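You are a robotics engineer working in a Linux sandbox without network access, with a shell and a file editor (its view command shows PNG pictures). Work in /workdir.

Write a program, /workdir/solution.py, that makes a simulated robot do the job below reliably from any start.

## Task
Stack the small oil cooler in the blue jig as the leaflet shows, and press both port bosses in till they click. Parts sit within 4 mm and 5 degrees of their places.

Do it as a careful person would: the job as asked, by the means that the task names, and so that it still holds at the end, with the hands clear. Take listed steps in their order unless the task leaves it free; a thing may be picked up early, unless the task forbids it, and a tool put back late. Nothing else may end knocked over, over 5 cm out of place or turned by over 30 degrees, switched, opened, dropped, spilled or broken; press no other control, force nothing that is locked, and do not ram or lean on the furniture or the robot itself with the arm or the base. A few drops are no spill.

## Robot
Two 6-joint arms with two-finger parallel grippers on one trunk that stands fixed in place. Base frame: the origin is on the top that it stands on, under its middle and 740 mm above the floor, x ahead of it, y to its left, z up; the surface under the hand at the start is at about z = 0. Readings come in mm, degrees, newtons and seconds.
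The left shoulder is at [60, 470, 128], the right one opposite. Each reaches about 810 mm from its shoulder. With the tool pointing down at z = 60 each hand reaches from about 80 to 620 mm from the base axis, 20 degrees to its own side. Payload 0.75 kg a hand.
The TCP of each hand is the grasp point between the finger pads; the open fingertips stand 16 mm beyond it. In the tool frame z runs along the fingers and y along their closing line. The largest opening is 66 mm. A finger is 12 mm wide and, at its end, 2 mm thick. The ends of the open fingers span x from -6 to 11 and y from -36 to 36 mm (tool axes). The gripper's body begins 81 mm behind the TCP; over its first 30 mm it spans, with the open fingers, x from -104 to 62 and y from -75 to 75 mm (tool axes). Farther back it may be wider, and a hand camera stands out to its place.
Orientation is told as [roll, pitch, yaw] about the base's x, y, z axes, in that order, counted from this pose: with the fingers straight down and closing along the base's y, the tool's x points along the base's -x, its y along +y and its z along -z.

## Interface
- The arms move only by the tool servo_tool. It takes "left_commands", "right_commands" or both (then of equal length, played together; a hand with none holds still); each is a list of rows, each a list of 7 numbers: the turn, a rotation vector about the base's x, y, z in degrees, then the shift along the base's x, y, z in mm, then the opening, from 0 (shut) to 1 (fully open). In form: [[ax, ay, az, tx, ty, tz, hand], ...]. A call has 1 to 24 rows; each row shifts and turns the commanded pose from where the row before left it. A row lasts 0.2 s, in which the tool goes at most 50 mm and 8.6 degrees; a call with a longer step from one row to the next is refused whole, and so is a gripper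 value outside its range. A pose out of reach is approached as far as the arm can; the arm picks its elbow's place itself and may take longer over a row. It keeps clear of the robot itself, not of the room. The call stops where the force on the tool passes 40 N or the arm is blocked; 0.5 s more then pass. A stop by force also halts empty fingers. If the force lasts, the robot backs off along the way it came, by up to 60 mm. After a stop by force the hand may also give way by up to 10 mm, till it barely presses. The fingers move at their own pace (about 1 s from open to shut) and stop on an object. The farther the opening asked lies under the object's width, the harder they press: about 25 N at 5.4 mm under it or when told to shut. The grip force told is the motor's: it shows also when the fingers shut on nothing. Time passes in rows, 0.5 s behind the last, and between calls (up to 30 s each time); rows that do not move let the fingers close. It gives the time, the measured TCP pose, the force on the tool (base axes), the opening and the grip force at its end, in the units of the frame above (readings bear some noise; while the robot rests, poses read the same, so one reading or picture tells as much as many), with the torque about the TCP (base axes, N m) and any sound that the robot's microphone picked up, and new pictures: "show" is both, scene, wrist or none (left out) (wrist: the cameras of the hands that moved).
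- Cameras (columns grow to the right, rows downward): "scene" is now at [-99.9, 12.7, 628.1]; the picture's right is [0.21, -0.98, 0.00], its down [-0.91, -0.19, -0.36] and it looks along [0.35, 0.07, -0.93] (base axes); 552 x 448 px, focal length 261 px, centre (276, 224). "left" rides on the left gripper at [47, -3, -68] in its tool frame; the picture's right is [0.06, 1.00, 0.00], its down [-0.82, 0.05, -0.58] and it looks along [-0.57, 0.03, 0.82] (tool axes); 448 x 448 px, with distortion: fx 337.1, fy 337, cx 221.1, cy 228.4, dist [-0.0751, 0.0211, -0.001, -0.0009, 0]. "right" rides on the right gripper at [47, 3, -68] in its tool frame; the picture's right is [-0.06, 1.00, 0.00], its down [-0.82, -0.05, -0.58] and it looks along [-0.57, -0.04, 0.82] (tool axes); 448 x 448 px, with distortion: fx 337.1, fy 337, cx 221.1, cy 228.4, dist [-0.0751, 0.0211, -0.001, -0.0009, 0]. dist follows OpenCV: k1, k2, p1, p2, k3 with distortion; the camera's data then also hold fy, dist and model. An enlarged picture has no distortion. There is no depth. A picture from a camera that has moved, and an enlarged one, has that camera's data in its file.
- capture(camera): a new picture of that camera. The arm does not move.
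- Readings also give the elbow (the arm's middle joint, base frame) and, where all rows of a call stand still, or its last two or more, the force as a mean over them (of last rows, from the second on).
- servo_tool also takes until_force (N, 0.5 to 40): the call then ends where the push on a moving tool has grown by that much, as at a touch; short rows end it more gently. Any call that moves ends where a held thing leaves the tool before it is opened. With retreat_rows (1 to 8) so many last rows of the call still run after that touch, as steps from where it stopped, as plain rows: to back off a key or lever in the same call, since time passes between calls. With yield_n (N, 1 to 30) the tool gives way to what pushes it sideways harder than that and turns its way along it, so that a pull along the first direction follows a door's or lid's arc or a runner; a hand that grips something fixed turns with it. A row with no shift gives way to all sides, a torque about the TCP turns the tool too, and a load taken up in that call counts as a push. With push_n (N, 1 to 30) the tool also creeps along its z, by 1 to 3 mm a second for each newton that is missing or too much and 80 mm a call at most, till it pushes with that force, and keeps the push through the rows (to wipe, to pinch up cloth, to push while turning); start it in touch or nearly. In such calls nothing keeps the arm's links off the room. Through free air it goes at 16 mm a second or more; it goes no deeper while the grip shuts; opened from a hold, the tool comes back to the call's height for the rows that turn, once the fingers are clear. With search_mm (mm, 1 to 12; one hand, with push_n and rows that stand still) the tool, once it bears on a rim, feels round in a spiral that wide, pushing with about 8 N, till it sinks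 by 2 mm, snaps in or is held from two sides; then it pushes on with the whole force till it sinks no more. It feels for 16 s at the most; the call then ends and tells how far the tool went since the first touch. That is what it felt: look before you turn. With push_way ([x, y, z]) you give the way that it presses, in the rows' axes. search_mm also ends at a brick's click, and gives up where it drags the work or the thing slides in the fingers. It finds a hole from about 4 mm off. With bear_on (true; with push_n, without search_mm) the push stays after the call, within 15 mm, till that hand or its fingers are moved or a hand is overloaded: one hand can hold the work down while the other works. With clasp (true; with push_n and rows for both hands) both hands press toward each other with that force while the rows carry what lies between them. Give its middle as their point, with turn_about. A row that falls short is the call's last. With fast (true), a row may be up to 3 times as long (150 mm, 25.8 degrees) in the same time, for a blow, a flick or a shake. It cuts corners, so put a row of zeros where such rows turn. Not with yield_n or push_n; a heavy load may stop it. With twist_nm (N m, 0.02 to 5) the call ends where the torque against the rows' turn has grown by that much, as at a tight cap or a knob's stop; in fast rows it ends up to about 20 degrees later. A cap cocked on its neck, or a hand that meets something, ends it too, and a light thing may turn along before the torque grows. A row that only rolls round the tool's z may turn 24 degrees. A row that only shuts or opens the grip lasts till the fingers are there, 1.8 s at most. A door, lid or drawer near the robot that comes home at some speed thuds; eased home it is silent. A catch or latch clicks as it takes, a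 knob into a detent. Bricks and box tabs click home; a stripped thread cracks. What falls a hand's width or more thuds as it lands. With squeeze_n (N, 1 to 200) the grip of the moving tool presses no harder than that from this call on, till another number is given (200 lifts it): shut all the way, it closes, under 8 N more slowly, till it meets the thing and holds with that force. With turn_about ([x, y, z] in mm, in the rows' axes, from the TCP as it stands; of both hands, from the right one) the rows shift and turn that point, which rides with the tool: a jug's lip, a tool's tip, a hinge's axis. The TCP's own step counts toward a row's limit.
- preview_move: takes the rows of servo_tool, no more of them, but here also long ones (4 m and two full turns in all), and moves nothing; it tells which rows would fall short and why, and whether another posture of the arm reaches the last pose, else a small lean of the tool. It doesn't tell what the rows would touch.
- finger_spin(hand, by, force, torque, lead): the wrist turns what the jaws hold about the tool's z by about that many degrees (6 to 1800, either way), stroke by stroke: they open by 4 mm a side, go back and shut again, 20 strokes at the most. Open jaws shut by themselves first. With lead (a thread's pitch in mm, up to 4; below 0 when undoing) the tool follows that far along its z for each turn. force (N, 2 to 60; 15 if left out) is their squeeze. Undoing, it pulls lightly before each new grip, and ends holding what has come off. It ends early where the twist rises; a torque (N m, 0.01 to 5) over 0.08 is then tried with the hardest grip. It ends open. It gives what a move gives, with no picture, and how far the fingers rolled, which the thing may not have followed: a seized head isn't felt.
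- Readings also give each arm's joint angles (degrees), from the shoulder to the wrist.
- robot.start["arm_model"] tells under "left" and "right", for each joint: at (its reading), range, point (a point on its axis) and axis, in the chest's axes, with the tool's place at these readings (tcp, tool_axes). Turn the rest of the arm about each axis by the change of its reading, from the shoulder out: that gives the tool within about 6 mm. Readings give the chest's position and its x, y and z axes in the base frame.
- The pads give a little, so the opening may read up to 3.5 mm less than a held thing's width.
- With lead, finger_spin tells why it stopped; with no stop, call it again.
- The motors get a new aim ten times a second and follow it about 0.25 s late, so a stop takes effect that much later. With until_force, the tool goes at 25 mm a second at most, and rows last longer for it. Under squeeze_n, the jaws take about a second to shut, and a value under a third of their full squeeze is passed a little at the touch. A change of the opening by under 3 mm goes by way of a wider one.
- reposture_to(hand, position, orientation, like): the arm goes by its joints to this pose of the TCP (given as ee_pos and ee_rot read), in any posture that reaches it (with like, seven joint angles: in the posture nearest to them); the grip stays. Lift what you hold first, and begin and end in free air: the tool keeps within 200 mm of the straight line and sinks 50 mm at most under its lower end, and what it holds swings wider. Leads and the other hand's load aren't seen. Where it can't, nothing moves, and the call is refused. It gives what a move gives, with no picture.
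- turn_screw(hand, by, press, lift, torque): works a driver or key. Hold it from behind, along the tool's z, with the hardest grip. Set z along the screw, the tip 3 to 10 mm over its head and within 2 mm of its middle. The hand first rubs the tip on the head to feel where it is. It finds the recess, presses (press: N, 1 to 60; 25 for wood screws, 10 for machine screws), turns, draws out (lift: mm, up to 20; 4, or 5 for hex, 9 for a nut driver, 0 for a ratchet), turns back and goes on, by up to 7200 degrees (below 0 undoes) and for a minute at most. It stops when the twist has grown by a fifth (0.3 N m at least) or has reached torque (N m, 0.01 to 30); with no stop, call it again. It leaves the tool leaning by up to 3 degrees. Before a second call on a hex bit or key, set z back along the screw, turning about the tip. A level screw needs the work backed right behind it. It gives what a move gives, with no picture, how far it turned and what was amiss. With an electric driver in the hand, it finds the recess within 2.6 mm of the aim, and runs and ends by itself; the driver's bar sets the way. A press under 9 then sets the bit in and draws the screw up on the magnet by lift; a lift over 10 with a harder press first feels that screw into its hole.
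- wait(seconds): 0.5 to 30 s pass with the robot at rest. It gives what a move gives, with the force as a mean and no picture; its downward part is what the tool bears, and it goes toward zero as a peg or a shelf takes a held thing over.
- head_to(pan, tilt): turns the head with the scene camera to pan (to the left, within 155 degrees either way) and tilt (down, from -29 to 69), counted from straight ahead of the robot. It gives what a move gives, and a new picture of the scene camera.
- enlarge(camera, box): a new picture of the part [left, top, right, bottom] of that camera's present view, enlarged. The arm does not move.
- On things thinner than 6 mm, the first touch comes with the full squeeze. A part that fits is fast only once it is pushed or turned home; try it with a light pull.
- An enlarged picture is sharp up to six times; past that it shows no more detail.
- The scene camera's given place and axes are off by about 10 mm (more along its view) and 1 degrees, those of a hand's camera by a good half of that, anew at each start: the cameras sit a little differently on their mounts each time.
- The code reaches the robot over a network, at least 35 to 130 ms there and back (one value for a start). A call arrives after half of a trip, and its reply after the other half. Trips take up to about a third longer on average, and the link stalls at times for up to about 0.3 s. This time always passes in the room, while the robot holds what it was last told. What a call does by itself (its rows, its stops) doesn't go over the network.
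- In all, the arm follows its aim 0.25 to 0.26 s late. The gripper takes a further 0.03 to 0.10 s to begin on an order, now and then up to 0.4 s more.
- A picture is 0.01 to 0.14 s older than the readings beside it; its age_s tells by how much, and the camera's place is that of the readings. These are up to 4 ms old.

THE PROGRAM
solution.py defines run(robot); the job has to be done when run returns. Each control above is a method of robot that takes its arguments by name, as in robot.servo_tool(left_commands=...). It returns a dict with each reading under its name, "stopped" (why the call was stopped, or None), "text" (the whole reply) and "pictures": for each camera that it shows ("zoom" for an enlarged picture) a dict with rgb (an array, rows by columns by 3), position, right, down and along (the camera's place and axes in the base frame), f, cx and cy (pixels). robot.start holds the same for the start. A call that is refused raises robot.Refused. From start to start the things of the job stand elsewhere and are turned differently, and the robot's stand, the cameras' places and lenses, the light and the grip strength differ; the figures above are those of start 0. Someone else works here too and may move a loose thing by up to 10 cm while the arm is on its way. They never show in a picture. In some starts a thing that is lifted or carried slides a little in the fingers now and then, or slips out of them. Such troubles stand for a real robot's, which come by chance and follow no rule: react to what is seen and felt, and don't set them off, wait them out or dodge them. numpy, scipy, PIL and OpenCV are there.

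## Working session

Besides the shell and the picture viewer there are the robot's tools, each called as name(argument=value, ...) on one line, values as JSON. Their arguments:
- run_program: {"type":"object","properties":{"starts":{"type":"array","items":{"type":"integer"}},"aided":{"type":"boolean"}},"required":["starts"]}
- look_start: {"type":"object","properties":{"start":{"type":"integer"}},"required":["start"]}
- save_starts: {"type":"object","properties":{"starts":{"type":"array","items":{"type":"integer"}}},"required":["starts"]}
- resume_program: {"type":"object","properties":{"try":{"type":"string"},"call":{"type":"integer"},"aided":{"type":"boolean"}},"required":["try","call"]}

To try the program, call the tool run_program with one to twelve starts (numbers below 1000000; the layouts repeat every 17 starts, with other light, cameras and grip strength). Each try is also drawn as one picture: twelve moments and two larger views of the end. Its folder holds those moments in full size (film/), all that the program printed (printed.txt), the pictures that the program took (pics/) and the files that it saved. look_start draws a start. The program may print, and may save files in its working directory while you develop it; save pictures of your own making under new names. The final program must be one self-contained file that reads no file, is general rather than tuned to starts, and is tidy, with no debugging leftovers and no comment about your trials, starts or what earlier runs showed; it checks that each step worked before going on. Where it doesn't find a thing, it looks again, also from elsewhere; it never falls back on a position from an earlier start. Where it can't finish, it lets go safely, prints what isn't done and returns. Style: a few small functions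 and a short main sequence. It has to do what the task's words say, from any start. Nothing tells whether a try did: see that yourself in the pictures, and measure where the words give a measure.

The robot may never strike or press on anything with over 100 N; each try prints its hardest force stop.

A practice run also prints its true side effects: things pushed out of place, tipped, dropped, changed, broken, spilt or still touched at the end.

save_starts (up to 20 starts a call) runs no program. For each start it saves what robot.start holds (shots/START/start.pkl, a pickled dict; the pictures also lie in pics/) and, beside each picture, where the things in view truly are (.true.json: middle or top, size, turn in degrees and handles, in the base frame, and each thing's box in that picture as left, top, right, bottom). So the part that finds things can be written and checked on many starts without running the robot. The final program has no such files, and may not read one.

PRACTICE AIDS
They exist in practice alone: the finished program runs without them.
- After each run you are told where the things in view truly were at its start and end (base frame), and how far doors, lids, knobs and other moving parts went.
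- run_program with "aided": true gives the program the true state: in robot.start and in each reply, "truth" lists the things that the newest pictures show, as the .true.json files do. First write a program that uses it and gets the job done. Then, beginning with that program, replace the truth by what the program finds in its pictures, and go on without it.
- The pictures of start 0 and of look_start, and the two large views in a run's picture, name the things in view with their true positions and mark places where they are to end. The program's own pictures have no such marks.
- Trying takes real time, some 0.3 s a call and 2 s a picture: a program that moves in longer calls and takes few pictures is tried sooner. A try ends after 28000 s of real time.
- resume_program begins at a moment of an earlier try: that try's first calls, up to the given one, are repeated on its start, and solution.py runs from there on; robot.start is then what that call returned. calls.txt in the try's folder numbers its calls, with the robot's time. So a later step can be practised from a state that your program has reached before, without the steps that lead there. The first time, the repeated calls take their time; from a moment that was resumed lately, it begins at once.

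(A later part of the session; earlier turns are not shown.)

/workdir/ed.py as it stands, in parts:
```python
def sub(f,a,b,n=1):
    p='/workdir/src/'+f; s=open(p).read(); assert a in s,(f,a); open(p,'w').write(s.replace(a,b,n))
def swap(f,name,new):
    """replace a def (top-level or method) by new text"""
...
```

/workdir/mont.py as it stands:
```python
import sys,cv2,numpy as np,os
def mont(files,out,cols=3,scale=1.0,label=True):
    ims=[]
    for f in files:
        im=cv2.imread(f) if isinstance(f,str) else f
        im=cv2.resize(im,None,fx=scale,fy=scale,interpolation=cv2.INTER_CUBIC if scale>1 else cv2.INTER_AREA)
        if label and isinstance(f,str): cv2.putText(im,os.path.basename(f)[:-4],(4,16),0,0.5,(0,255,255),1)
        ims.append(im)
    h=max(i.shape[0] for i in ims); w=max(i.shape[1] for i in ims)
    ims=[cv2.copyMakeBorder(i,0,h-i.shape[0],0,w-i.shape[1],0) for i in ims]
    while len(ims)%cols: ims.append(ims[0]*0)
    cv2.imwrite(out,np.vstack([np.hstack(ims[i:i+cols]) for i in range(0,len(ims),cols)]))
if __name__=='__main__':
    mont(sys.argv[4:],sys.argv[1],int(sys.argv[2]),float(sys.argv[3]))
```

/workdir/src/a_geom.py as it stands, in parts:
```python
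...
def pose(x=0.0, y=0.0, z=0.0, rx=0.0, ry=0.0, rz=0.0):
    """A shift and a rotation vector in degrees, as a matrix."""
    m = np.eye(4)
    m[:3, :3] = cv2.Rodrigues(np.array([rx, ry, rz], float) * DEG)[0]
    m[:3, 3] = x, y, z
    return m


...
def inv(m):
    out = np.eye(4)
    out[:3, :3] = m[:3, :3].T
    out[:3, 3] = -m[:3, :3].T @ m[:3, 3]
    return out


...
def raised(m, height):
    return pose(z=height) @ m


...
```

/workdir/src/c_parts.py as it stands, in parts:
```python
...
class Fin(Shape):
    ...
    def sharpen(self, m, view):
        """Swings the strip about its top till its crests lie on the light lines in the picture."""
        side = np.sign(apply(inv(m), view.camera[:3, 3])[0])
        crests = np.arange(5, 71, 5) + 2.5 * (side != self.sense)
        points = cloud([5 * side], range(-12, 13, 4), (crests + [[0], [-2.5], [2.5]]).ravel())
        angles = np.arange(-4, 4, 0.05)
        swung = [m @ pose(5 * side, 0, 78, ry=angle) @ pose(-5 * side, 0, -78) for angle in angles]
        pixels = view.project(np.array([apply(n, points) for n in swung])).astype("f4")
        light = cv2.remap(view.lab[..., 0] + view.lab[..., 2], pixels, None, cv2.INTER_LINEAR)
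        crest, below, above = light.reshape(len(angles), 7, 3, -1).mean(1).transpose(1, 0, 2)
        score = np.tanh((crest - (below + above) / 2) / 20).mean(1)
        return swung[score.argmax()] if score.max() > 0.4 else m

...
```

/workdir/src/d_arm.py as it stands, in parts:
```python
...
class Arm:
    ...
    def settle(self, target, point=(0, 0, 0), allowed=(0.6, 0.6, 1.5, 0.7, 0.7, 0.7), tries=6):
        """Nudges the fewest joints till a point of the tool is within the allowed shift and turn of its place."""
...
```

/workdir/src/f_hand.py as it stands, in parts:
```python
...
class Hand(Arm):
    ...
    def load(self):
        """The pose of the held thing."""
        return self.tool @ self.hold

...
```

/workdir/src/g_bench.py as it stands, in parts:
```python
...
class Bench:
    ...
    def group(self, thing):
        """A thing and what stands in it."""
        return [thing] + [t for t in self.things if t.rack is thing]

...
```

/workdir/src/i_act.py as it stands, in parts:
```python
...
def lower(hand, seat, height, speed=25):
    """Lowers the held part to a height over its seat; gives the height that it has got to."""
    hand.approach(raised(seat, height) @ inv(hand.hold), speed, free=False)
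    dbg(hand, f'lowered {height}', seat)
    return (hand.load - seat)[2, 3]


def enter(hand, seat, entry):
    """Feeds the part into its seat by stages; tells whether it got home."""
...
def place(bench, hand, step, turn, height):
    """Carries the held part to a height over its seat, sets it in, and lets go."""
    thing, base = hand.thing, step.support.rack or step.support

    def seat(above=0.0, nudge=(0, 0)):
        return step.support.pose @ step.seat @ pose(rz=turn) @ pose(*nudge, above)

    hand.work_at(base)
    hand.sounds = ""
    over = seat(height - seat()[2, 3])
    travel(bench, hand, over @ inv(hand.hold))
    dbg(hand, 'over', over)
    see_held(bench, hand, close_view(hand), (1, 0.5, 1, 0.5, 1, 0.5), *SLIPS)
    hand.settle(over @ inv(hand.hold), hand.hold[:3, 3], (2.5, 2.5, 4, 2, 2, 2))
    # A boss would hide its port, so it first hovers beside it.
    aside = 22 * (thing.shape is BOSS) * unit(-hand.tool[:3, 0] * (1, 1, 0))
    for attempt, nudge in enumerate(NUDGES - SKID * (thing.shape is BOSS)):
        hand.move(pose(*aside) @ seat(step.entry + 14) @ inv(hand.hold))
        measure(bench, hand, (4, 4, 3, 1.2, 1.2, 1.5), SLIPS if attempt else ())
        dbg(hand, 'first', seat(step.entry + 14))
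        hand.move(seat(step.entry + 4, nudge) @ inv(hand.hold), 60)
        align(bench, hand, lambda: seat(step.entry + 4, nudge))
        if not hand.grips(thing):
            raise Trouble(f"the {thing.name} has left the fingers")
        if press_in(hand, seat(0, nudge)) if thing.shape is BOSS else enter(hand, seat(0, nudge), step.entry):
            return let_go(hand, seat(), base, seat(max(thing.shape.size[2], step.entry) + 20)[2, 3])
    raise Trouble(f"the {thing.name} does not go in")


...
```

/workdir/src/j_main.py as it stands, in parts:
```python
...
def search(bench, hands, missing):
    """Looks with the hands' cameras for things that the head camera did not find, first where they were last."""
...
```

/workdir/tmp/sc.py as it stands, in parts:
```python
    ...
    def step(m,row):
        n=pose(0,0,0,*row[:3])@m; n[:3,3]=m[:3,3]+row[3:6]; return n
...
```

View /workdir/tmp/a.png

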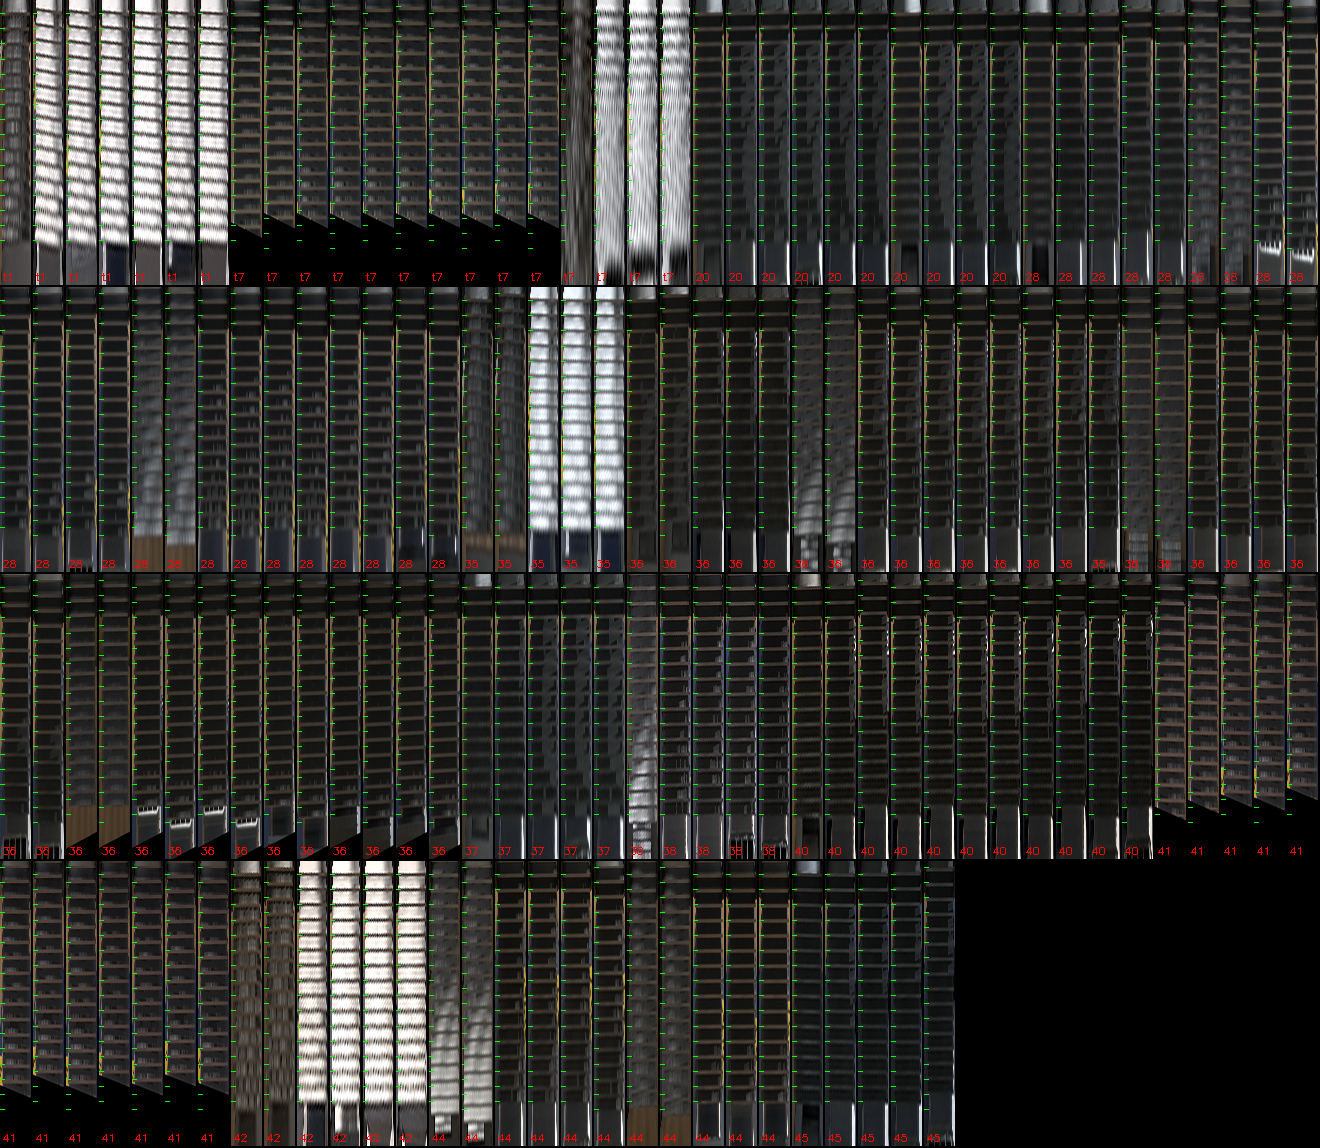

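```bash
cd /workdir; for s in 42 36; do echo start $s; grep -E '== fin|lowered -2|placed' runs/036_start$s/log.txt | awk '/== fin/{c=1} c' | sed 's/fix.*//' | cut -c1-150 | head -28; done; cat runs/036_start42/printed.txt | cut -c1-300 | head
```

```text
start 42
342 == fin strip 7 right -10.0 [ 0.  0. 73.] 0 0 151.99999999999997
541 lowered -2 t 733.8 gap 35.4 F [0.4, 4.0, 18.3] err [ 7.1 -2.  10.8 -1.  -1.9  0.4] 
549 lowered -2 t 743.8 gap 35.3 F [-1.7, -1.2, 3.8] err [-0.8  1.3 -0.4  0.2  0.2 -0. ] 
560 == fin strip 1 right -10.0 [ 0.  0. 73.] 0 0 151.99999999999997
596 lowered -2 t 813.6 gap 34.9 F [0.4, 4.0, 6.9] err [-1.3 -1.   1.3 -0.1  0.4  0. ] 
601 fin strip 1 placed 1 [-0.5 -3.  -0.1  0.2 -0.3 -0. ]
603 == fin strip 2 right 10.0 [ 0.  0. 73.] 0 180 151.99999999999997
641 lowered -2 t 877.8 gap 35.1 F [-1.5, -2.1, 3.0] err [ 0.3  0.5  1.1 -0.2 -0.3  0.2] 
646 fin strip 2 placed 1 [-0.5 -0.4  0.   0.   0.2  0.2]
648 == fin strip 3 right 10.0 [ 0.  0. 73.] 0 180 151.99999999999997
672 lowered -2 t 922.2 gap 34.8 F [0.0, -2.7, 3.2] err [ 0.7 -0.1  0.6 -0.2 -0.2  0.1] 
677 fin strip 3 placed 1 [-0.4 -0.6  0.   0.   0.3 -0.1]
679 == fin strip 4 right 10.0 [ 0.  0. 73.] 0 180 151.99999999999997
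701 lowered -2 t 963.3 gap 34.7 F [0.7, 2.3, 7.0] err [-2.5  0.7  1.1 -0.  -0.3  0.5] 
706 fin strip 4 placed 1 [-0.4  0.1  0.  -0.  -0.1  0.1]
708 == fin strip 5 right 0.0 [ 0.  0. 73.] 0 180 151.99999999999997
736 lowered -2 t 1009.7 gap 35.0 F [-0.9, -1.9, 0.3] err [-2.7  1.4 -0.3  0.1 -0.3  0.3] 
741 fin strip 5 placed 1 [-0.3  0.8 -0.  -0.  -0.1 -0.1]
743 == fin strip 6 right 0.0 [ 0.  0. 73.] 0 180 151.99999999999997
766 lowered -2 t 1052.3 gap 35.0 F [-0.3, 2.3, 5.7] err [-1.3 -0.2 -0.3 -0.  -0.3  0.1] 
771 fin strip 6 placed 1 [-0.9 -0.8  0.   0.  -0.3 -0.1]
773 == fin strip 7 right 0.0 [ 0.  0. 73.] 0 180 151.99999999999997
806 lowered -2 t 1105.4 gap 35.1 F [-0.4, -0.3, 3.8] err [ 0.3  0.5 -0.2 -0.1 -0.3  0.2] 
811 fin strip 7 placed 1 [-0.1 -0.4  0.   0.  -0.1 -0.1]
842 lowered -2 t 1151.0 gap 53.7 F [1.3, 4.4, 1.2] err [ 0.2 -0.6  0.3 -0.1 -0.1  0.2] 
847 header plate placed 1 [-0.4 -0.5  0.  -0.1 -0.  -0.1]
875 lowered -2 t 1196.7 gap 46.6 F [-1.4, -4.8, 0.4] err [-0.3  0.6  2.9 -0.  -0.7 -0.1] 
880 upper tank placed 1 [-0.2 -1.3  0.2 -0.  -0.8 -1.3]
start 36
382 == fin strip 7 right 0.0 [ 0.  0. 73.] 0 180 152.0
414 lowered -2 t 590.1 gap 34.9 F [0.6, 4.4, 7.5] err [ 0.6  0.1  0.9 -0.  -0.1  0.1] 
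419 fin strip 7 placed 1 [-0.2  0.3  0.  -0.   0.6 -0.5]
421 == fin strip 6 right 0.0 [ 0.  0. 73.] 0 180 152.0
444 lowered -2 t 632.0 gap 34.9 F [-0.6, 3.3, 6.4] err [-0.7 -0.2  0.8 -0.1 -0.1  0.1] 
449 fin strip 6 placed 1 [-0.5 -0.   0.  -0.   0.2 -0.3]
451 == fin strip 5 right 0.0 [ 0.  0. 73.] 0 180 152.0
483 lowered -2 t 682.8 gap 34.7 F [1.1, 4.4, 11.2] err [ 0.6 -0.1  1.4 -0.  -0.3 -0.1] 
488 fin strip 5 placed 1 [ 0.2  0.4 -0.  -0.   0.  -0.1]
490 == fin strip 4 right 0.0 [ 0.  0. 73.] 0 180 152.0
511 lowered -2 t 721.6 gap 35.0 F [-0.9, 1.9, 5.9] err [-1.3 -0.3 -0.1  0.  -0.   0.1] 
516 fin strip 4 placed 1 [-0.   0.3  0.  -0.  -0.2 -0.2]
518 == fin strip 3 right 10.0 [ 0.  0. 73.] 0 180 152.0
544 lowered -2 t 774.2 gap 34.9 F [0.1, 1.6, 7.6] err [-1.   0.2 -0.6 -0.  -0.1  0.3] 
549 fin strip 3 placed 1 [ 0.7  1.  -0.  -0.1 -0.3 -0.4]
559 == fin strip 2 right 20.0 [ 0.  0. 73.] 0 180 152.0
584 lowered -2 t 825.8 gap 34.8 F [0.9, 2.2, 7.7] err [ 1.3  1.   1.   0.3 -0.6 -0.1] 
589 fin strip 2 placed 1 [ 1.3  1.8 -0.  -0.2 -0.2 -0.4]
610 == fin strip 1 right 30.0 [ 0.  0. 73.] 0 180 152.0
648 lowered -2 t 891.4 gap 34.9 F [0.1, 2.7, 1.4] err [ 1.6  0.1 -0.  -0.  -0.7  0.3] 
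653 fin strip 1 placed 1 [ 0.2  0.3 -0.  -0.1 -0.2 -0.1]
683 lowered -2 t 938.3 gap 53.4 F [0.1, -1.2, 1.3] err [-0.6 -0.4  2.  -0.1 -0.4  0.3] 
688 header plate placed 1 [-0.   0.6  0.  -0.2  0.2 -0.3]
716 lowered -2 t 982.2 gap 46.7 F [-0.4, -6.3, -2.3] err [ 0.1  0.4  0.2 -0.1 -0.2  0. ] 
721 upper tank placed 1 [-0.1  0.6  0.  -0.1  0.1  0. ]
756 boss 2 placed 1 [ 0.3 -0.3  0.  -0.   0.1  0. ]
798 boss 1 placed 1 [-0.5 -0.   0.  -0.  -0.1  0. ]
The cooler is stacked, and both bosses have clicked in.
```

```bash
cd /workdir; awk '/== upper tank/{c++} c>=1' runs/036_start38/log.txt | cut -c1-170 | head -50; python3 mont.py tmp/a.png 2 1 runs/036_start38/film/0[6-9]* ; ls runs/036_start38/pics | tail -150 | head -60 | tr '\n' ' '
```

```text
623 == upper tank right 10.0 [-18.   0.  18.] 0 0 152.0
628   fit184 visit 0.93 [-2.6 -2.1  0.4 -0.3 -0.5 -0.2] 
632   fit185 fit_group 0.91 [ 1.2 -2.6  0.  -0.1  0.5 -0.4] [0.6 0.2 0.7 0.9 0.5 0.3]
637 gripped t 921.2 gap 46.3 F [1.3, -1.4, 1.9] fix [-7.6  5.3  1.7] [ 2.1 -2.  -0.5] 
638 lifted t 923.8 gap 46.3 F [0.3, 0.5, -4.1] fix [-7.6  5.3  1.7] [ 2.1 -2.  -0.5] 
639   fit186 see_held 0.87 [-0.3 -0.4  0.1 -0.   0.3 -0.1] [0.4 0.2 0.5 0.9 0.4 0.2]
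641 !! stopped in row 13 (right hand): the held thing left the tool; the commanded pose is now the measured one
641 !! trouble the right arm did not get there: stopped in row 13 (right hand): the held thing left the tool; the commanded pose is now the measured one
649 scan [26.4 26.4 24. ] [0.92, 0.91, 0.32]
649 scan [153.  47.  32.] [0.51, 0.42, 0.4]
650 stances [83. 49. 49. 58.]
651 stances [79. 48. 45. 48.]
656 scan [153.  47.  32.] [0.4, 0.36, 0.34]
660 scan [153.  47.  32.] [0.55, 0.46, 0.38]
664 scan [153.  47.  32.] [0.47, 0.33, 0.32]
668 scan [153.  47.  32.] [0.47, 0.47, 0.46]
672 scan [153.  47.  32.] [0.57, 0.51, 0.45]
679 scan [153.  47.  32.] [0.49, 0.36, 0.36]
686 scan [153.  47.  32.] [0.41, 0.19, 0.17]
690 scan [153.  47.  32.] [0.55, 0.42, 0.36]
696 scan [153.  47.  32.] [0.58, 0.41, 0.39]
700 scan [153.  47.  32.] [0.3, 0.25, 0.22]
704 scan [153.  47.  32.] [0.59, 0.47, 0.42]
708 scan [153.  47.  32.] [0.31, 0.23, 0.16]
712 scan [153.  47.  32.] [0.15, 0.14, 0.14]
712 !! trouble the upper tank is nowhere to be seen
719 scan [26.4 26.4 24. ] [0.92, 0.91, 0.33]
719 scan [153.  47.  32.] [0.43, 0.42, 0.4]
720 stances [84. 48. 49. 58.]
721 stances [78. 48. 45. 48.]
726 scan [153.  47.  32.] [0.44, 0.35, 0.34]
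730 scan [153.  47.  32.] [0.56, 0.47, 0.45]
734 scan [153.  47.  32.] [0.47, 0.37, 0.32]
738 scan [153.  47.  32.] [0.46, 0.43, 0.43]
742 scan [153.  47.  32.] [0.51, 0.44, 0.44]
749 scan [153.  47.  32.] [0.61, 0.36, 0.33]
756 scan [153.  47.  32.] [0.38, 0.33, 0.19]
760 scan [153.  47.  32.] [0.42, 0.37, 0.36]
766 scan [153.  47.  32.] [0.57, 0.42, 0.38]
770 scan [153.  47.  32.] [0.3, 0.3, 0.26]
774 scan [153.  47.  32.] [0.48, 0.45, 0.42]
778 scan [153.  47.  32.] [0.3, 0.24, 0.16]
782 scan [153.  47.  32.] [0.17, 0.13, 0.13]
782 !! trouble the upper tank is nowhere to be seen
789 scan [26.4 26.4 24. ] [0.92, 0.91, 0.32]
789 scan [153.  47.  32.] [0.42, 0.42, 0.4]
790 stances [83. 49. 48. 57.]
791 stances [78. 47. 45. 48.]
796 scan [153.  47.  32.] [0.45, 0.35, 0.34]
800 scan [153.  47.  32.] [0.54, 0.48, 0.46]
699_scene.json 699_scene.png 700_zoom.json 700_zoom.png 701_zoom.json 701_zoom.png 702_zoom.json 702_zoom.png 703_zoom.json 703_zoom.png 708_right.json 708_right.png 712_right.json 712_right.png 716_right.json 716_right.png 720_right.json 720_right.png 724_right.json 724_right.png 731_left.json 731_left.png 739_right.json 739_right.png 743_right.json 743_right.png 749_left.json 749_left.png 753_left.json 753_left.png 757_left.json 757_left.png 761_left.json 761_left.png 765_left.json 765_left.png 770_scene.json 770_scene.png 771_zoom.json 771_zoom.png 772_zoom.json 772_zoom.png 773_zoom.json 773_zoom.png 774_zoom.json 774_zoom.png 779_right.json 779_right.png 783_right.json 783_right.png 787_right.json 787_right.png 791_right.json 791_right.png 795_right.json 795_right.png 802_left.json 802_left.png 810_right.json 810_right.png 
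```

View /workdir/runs/036_start38/film.png

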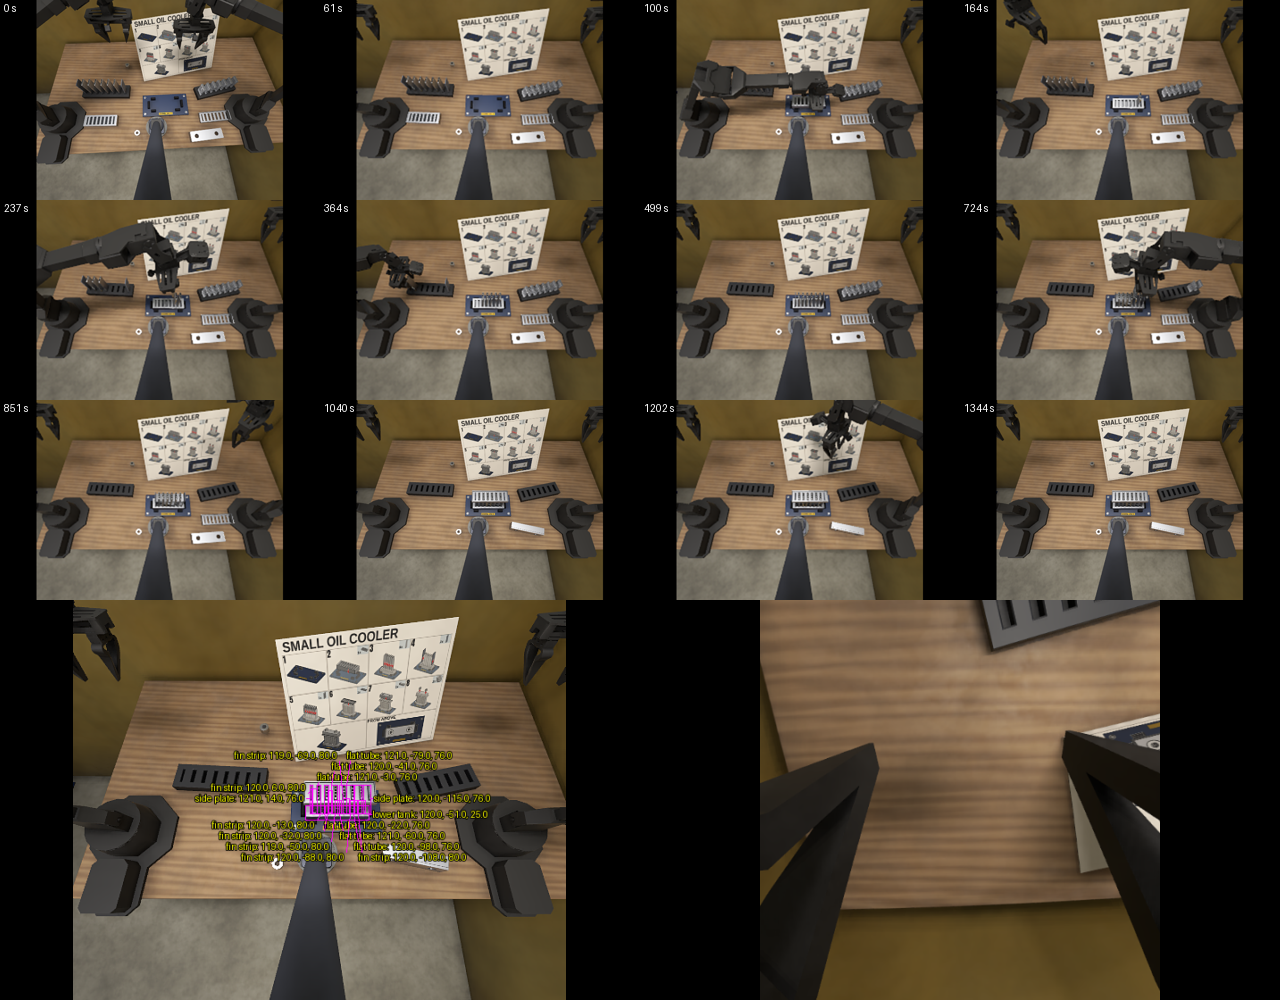

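```bash
cd /workdir; for f in runs/0[1-3]*/log.txt; do awk -v f=$f '/ == /{cur=$0} /gripped|lifted| over |first|lowered/{st=$2} /!! stopped.*left the tool|has left the fingers/{print f, "|", cur, "|", st, "|", $0}' $f; done | cut -c1-170; ls runs | wc -l
```

```text
runs/027_start15/log.txt | 515 == header plate right -0.0 [0. 0. 9.] 0 180 151.99999999999997 | lifted | 534 !! stopped in row 9 (right hand): the held thing left the too
runs/028_start1/log.txt | 850 == boss 2 left -20.0 [ 0.  0. 17.] 0 260 196.00068969231992 | gripped | 864 !! stopped in row 10 (left hand): the held thing left the tool; 
runs/028_start13/log.txt | 666 == boss 2 left 20.0 [ 0.  0. 17.] 0 200 178.00015617249662 | gripped | 682 !! stopped in row 10 (left hand): the held thing left the tool; 
runs/030_start13/log.txt | 107 == boss 2 left 10.0 [ 0.  0. 17.] 0 180 68.0 | gripped | 123 !! stopped in row 10 (left hand): the held thing left the tool; the commanded 
runs/031_start0/log.txt | 60 == upper tank right -0.0 [ 0.  0. 18.] 0 0 42.0 | gripped | 74 !! stopped in row 10 (right hand): the held thing left the tool; the commanded
runs/032_start13/log.txt | 293 == aside left boss 1 -40.0 [ 0.  0. 17.] 0 [ 21.  329.1  13.2   0.  -90.   -0. ] [ 30. 325.   0.   0.   0. -90.] | gripped | 305 !! stopped
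runs/033_start17/log.txt | 704 == boss 1 left -10.0 [ 0.  0. 17.] 0 220 196.00073666124163 | lifted | 720 !! stopped in row 10 (left hand): the held thing left the tool; 
runs/036_start38/log.txt | 623 == upper tank right 10.0 [-18.   0.  18.] 0 0 152.0 | lifted | 641 !! stopped in row 13 (right hand): the held thing left the tool; the com
113
```

```bash
cd /workdir; python3 - <<'E'
import pickle,numpy as np
np.set_printoptions(precision=1,suppress=True,linewidth=200)
L=pickle.load(open('runs/036_start38/log.pkl','rb'))
print(type(L),len(L)); 
for i in range(636,644):
    e=L[i]; print(i,type(e), [ (k if not isinstance(k,dict) else list(k)[:6]) for k in e] if isinstance(e,(tuple,list)) else list(e)[:8])
E
sed -n 636,644p runs/036_start38/calls.txt | cut -c1-200; cat explib.py
```

```text
<class 'list'> 930
636 <class 'tuple'> ['servo_tool', ['right_commands'], ['stopped', 'text', 'time', 'left_ee_pos', 'left_ee_rot', 'left_wrist_force']]
637 <class 'tuple'> ['servo_tool', ['right_commands'], ['stopped', 'text', 'time', 'left_ee_pos', 'left_ee_rot', 'left_wrist_force']]
638 <class 'tuple'> ['servo_tool', ['right_commands'], ['stopped', 'text', 'time', 'left_ee_pos', 'left_ee_rot', 'left_wrist_force']]
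639 <class 'tuple'> ['enlarge', ['camera', 'box'], ['stopped', 'text', '0.94 times; it has an f, cx and cy of its own', 'pictures', 'real']]
640 <class 'tuple'> ['preview_move', ['right_commands'], ['stopped', 'text', 'every row is in reach', 'pictures', 'real']]
641 <class 'tuple'> ['servo_tool', ['right_commands'], ['stopped', 'text', 'time', 'left_ee_pos', 'left_ee_rot', 'left_wrist_force']]
642 <class 'tuple'> ['servo_tool', ['right_commands'], ['stopped', 'text', 'time', 'left_ee_pos', 'left_ee_rot', 'left_wrist_force']]
643 <class 'tuple'> ['servo_tool', ['right_commands'], ['stopped', 'text', 'time', 'left_ee_pos', 'left_ee_rot', 'left_wrist_force']]
636 919.5 s servo_tool
637 921.2 s servo_tool
638 923.8 s servo_tool
639 923.8 s enlarge
640 924.1 s preview_move
641 927.1 s servo_tool
642 929.1 s servo_tool
643 931.0 s servo_tool
644 931.3 s preview_move
import numpy as np, json, pickle, time
from scipy.spatial.transform import Rotation as Rot
R0=np.diag([-1.,1,-1])
def rpy(r,p,y): return Rot.from_euler('xyz',[r,p,y],degrees=True).as_matrix()@R0
class Log:
    def __init__(s,robot):
        s.robot=robot; s.log=[('start',{},s.strip(robot.start))]; s.last=robot.start; s.Refused=robot.Refused; s.start=robot.start
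    def strip(s,r):
        r=dict(r)
        if 'pictures' in r: r['pictures']={c:{k:v for k,v in p.items() if k!='rgb'} for c,p in r['pictures'].items()}
        return r
    def __getattr__(s,name):
        def f(**kw):
            t=time.time()
            r=getattr(s.robot,name)(**kw)
            q=s.strip(r); q['real']=time.time()-t
            s.log.append((name,kw,q))
            if 'left_ee_pos' in r: s.last=r
            for l in r.get('text','').split('\n'):
                if 'note' in s.__dict__ and any(w in l for w in ('leant','heard','stopped in','out of reach, app')): s.note('!!',l[:200])
            return r
        return f
    def save(s): pickle.dump(s.log,open('log.pkl','wb'))
class Arm:
    def __init__(s,rb,side):
        s.rb=rb; s.side=side; s.p,s.R=s.read(); s.g=1
    def read(s):
        r=s.rb.last
        return np.array(r[s.side+'_ee_pos']), rpy(*r[s.side+'_ee_rot'])
    def go(s,p=None,R=None,g=None,step=30,hold=1,**kw):
        p=s.p if p is None else np.array(p,float); R=s.R if R is None else R; g=s.g if g is None else g
        d=p-s.p; w=Rot.from_matrix(R@s.R.T).as_rotvec(degrees=True)
        n=int(max(1,np.ceil(np.linalg.norm(d)/step),np.ceil(np.linalg.norm(w)/8)))
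        rows=[[*map(float,w/n),*map(float,d/n),g]]*n+[[0,0,0,0,0,0,g]]*hold
        for i in range(0,len(rows),24):
            r=s.rb.servo_tool(**{s.side+'_commands':rows[i:i+24]},**kw)
            if r['stopped']: print('STOP',r['stopped']); break
        s.p,s.R,s.g=p,R,g
        return r
    def show(s,tag=''):
        p,R=s.read(); r=s.rb.last
        print(tag,s.side,'cmd',s.p.round(1),'err',(p-s.p).round(1),Rot.from_matrix(R@s.R.T).as_rotvec(degrees=True).round(1),'F',r[s.side+'_wrist_force'],'q',r[s.side+'_joint angles'],'gap',r[s.side+'_finger_gap'])
```

```bash
cd /workdir; python3 - <<'E'
import glob,re,numpy as np
np.set_printoptions(precision=1,suppress=True,linewidth=200)
def vec(l,k): return np.array([float(x) for x in re.search(k+r' \[([^\]]*)\]',l).group(1).replace(',',' ').split()])
R=[]
for d in sorted(glob.glob('runs/03[36]_start*')):
    cur=None
    for l in open(d+'/log.txt'):
        w=l.split()
        if len(w)<3: continue
        if w[1]=='==': cur=dict(p=float(w[6])) if w[2]=='fin' else None
        elif cur and w[1]=='hover': cur['h']=vec(l,'err')
        elif cur and w[1]=='lowered': cur[w[2]]=vec(l,'err'); cur['F']=vec(l,'F')
        elif cur and 'placed' in w: R.append((abs(vec(l,'placed 1')[1]),d[-2:],cur['p'],vec(l,'placed 1')[1],cur['h'][[1,3]],cur['20'][[1,3]],cur['-2'][[1,3]]))
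R.sort(key=lambda r:-r[0])
for r in R[:14]: print(*[np.round(x,1) if not isinstance(x,str) else x for x in r[1:]])
a=np.array([(r[3],r[6][0]) for r in R]); print(len(a),a.std(0),np.corrcoef(a.T)[0,1])
E
```

```text
42 -10.0 -3.0 [0.5 0.5] [-0.6 -0.1] [-1.  -0.1]
32 -10.0 -2.7 [0.5 0.1] [0.8 0. ] [1.4 0.3]
20 10.0 2.6 [-0.3  0.2] [1.5 0.1] [3.3 0.2]
35 10.0 2.0 [0.3 0.1] [ 1. -0.] [1.8 0.2]
20 10.0 1.9 [-0.1 -0. ] [1. 0.] [1.8 0.2]
17 10.0 1.8 [ 0.1 -0. ] [0.9 0.1] [1.2 0.1]
36 20.0 1.8 [ 0.6 -0.1] [1.3 0.2] [1.  0.3]
32 -0.0 1.7 [-0.6 -0.2] [ 0.2 -0.1] [0.7 0.1]
35 -10.0 -1.7 [0.9 0.1] [-1.9 -0. ] [-1.  -0.1]
32 10.0 1.6 [-0.9 -0.1] [ 0.3 -0. ] [ 0.4 -0.1]
35 10.0 1.6 [0.2 0.1] [ 0.6 -0.1] [1.1 0. ]
17 -0.0 1.5 [0.4 0. ] [ 0.4 -0.1] [ 0.6 -0. ]
35 0.0 1.5 [0.5 0. ] [1. 0.] [ 0.9 -0.1]
41 10.0 1.5 [0.7 0.2] [-0.4 -0.1] [ 0.7 -0. ]
112 [0.9 0.7] 0.5674138378347556
```

```bash
cd /workdir; cp -r src src_old7; cat ed.py; cat > tmp/e.py <<'E'
from ed import *
sub('c_parts','''"""Swings the strip about its top till its crests lie on the light lines in the picture."""''','''"""Swings the strip about its top till its crests lie on the lines in the picture, be they light or dark."""''')
sub('c_parts','''        score = np.tanh((crest - (below + above) / 2) / 20).mean(1)
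        return swung[score.argmax()] if score.max() > 0.4 else m''','''        score = abs(np.tanh((crest - (below + above) / 2) / 20).mean(1))
        return swung[score.argmax()] if score.max() > 0.45 else m''')
swap('i_act','enter','''def enter(hand, seat, entry, nudge):
    """Feeds the part into its seat by stages; tells whether it got home."""
    if lower(hand, seat @ pose(*nudge), entry - 14) > entry - min(6, entry / 2):
        return False
    if not isinstance(hand.thing.shape, Fin):
        return lower(hand, seat @ pose(*nudge), -2, 40) < 8
    if lower(hand, seat, 20, 50) > 35:
        return False
    # From here the fingers may hug the fin's neighbours, so it is not drawn out again; let go, it slides home.
    hand.settle(raised(seat, 20) @ inv(hand.hold), hand.hold[:3, 3] + (0, 0, -40), (0.7, 1.2, 4, 1, 1, 2))
    lower(hand, seat, -2, 40)
    return True
''')
sub('i_act',"enter(hand, seat(0, nudge), step.entry)","enter(hand, seat(), step.entry, nudge)")
E
PYTHONPATH=. python3 tmp/e.py; grep -n "def enter" -A16 src/i_act.py
```

```text
def sub(f,a,b,n=1):
    p='/workdir/src/'+f; s=open(p).read(); assert a in s,(f,a); open(p,'w').write(s.replace(a,b,n))
def swap(f,name,new):
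    """replace a def (top-level or method) by new text"""
    import re
    p='/workdir/src/'+f; s=open(p).read()
    m=re.search(r'^( *)def '+name+r'\(',s,re.M); assert m,(f,name); ind=len(m.group(1))
    lines=s[m.start():].split('\n'); k=1
    while k<len(lines) and (not lines[k].strip() or len(lines[k])-len(lines[k].lstrip())>ind): k+=1
    while not lines[k-1].strip(): k-=1
    open(p,'w').write(s[:m.start()]+'\n'.join(([new.strip('\n')] if new.strip() else [])+lines[k if new.strip() else k+(1 if ind else 2):]))
185:def enter(hand, seat, entry):
186-    """Feeds the part into its seat by stages; tells whether it got home."""
187-    if lower(hand, seat, entry - 14) > entry - min(6, entry / 2):
188-        return False
189-    if entry > 40:
190-        if lower(hand, seat, 20, 50) > 28:
191-            return False
192-        hand.settle(raised(seat, 20) @ inv(hand.hold), hand.hold[:3, 3] + (0, 0, -40), (0.7, 3, 4, 2, 1, 2))
193-    return lower(hand, seat, -2, 40) < 8
194-
195-
196-def press_in(hand, seat):
197-    """Feels lightly for a boss's port, and presses it home once it has entered; tells whether it was heard to snap."""
198-    entered = SPIGOT - 0.7
199-    if any(lower(hand, seat @ pose(-back), 2.5) < entered for back in (0, 1.2, 2.4)):
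200-        seat = seat @ pose(apply(inv(seat), hand.load[:3, 3])[0].clip(-1.2, 0))
201-        for height in (0, -5, -9, -13):Traceback (most recent call last):
  File "/workdir/tmp/e.py", line 2, in <module>
    sub('c_parts','''"""Swings the strip about its top till its crests lie on the light lines in the picture."""''','''"""Swings the strip about its top till its crests lie on the lines in the picture, be they light or dark."""''')
    ~~~^^^^^^^^^^^^^^^^^^^^^^^^^^^^^^^^^^^^^^^^^^^^^^^^^^^^^^^^^^^^^^^^^^^^^^^^^^^^^^^^^^^^^^^^^^^^^^^^^^^^^^^^^^^^^^^^^^^^^^^^^^^^^^^^^^^^^^^^^^^^^^^^^^^^^^^^^^^^^^^^^^^^^^^^^^^^^^^^^^^^^^^^^^^^^^^^^^^^^^^^^^^^^^^^^^^^^^^^^^^^^^^^
  File "/workdir/ed.py", line 2, in sub
    p='/workdir/src/'+f; s=open(p).read(); assert a in s,(f,a); open(p,'w').write(s.replace(a,b,n))
                           ~~~~^^^
FileNotFoundError: [Errno 2] No such file or directory: '/workdir/src/c_parts'
```

```bash
cd /workdir; python3 mont.py tmp/a.png 2 1.6 runs/036_start38/pics/701_zoom.png runs/036_start38/pics/708_right.png runs/036_start38/pics/712_right.png runs/036_start38/pics/716_right.png; python3 - <<'E'
import pickle,numpy as np
for run,n in (('036_start38',641),('027_start15',534),('031_start0',74),('033_start17',720),('028_start1',864),('028_start13',682)):
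    L=pickle.load(open(f'runs/{run}/log.pkl','rb')); s=list(L[n][1])[0].split('_')[0]
    prev=[e for e in L[:n] if s+'_ee_pos' in e[2]][-1]
    print(run,prev[2][s+'_ee_pos'],L[n][2][s+'_ee_pos'],L[n][2].get('heard'))
E
```

```text
036_start38 [-34.8, -261.6, 90.1] [80.0, -166.7, 245.6] None
027_start15 [160.6, -243.4, 82.2] [166.9, -211.0, 165.8] None
031_start0 [20.9, -194.7, 27.9] [21.6, -193.9, 96.1] None
033_start17 [212.9, 490.4, 98.6] [301.5, 386.3, 149.6] None
028_start1 [94.9, 308.7, 30.0] [95.3, 307.6, 94.3] None
028_start13 [-79.3, 112.6, 32.0] [-78.1, 110.5, 102.5] None
```

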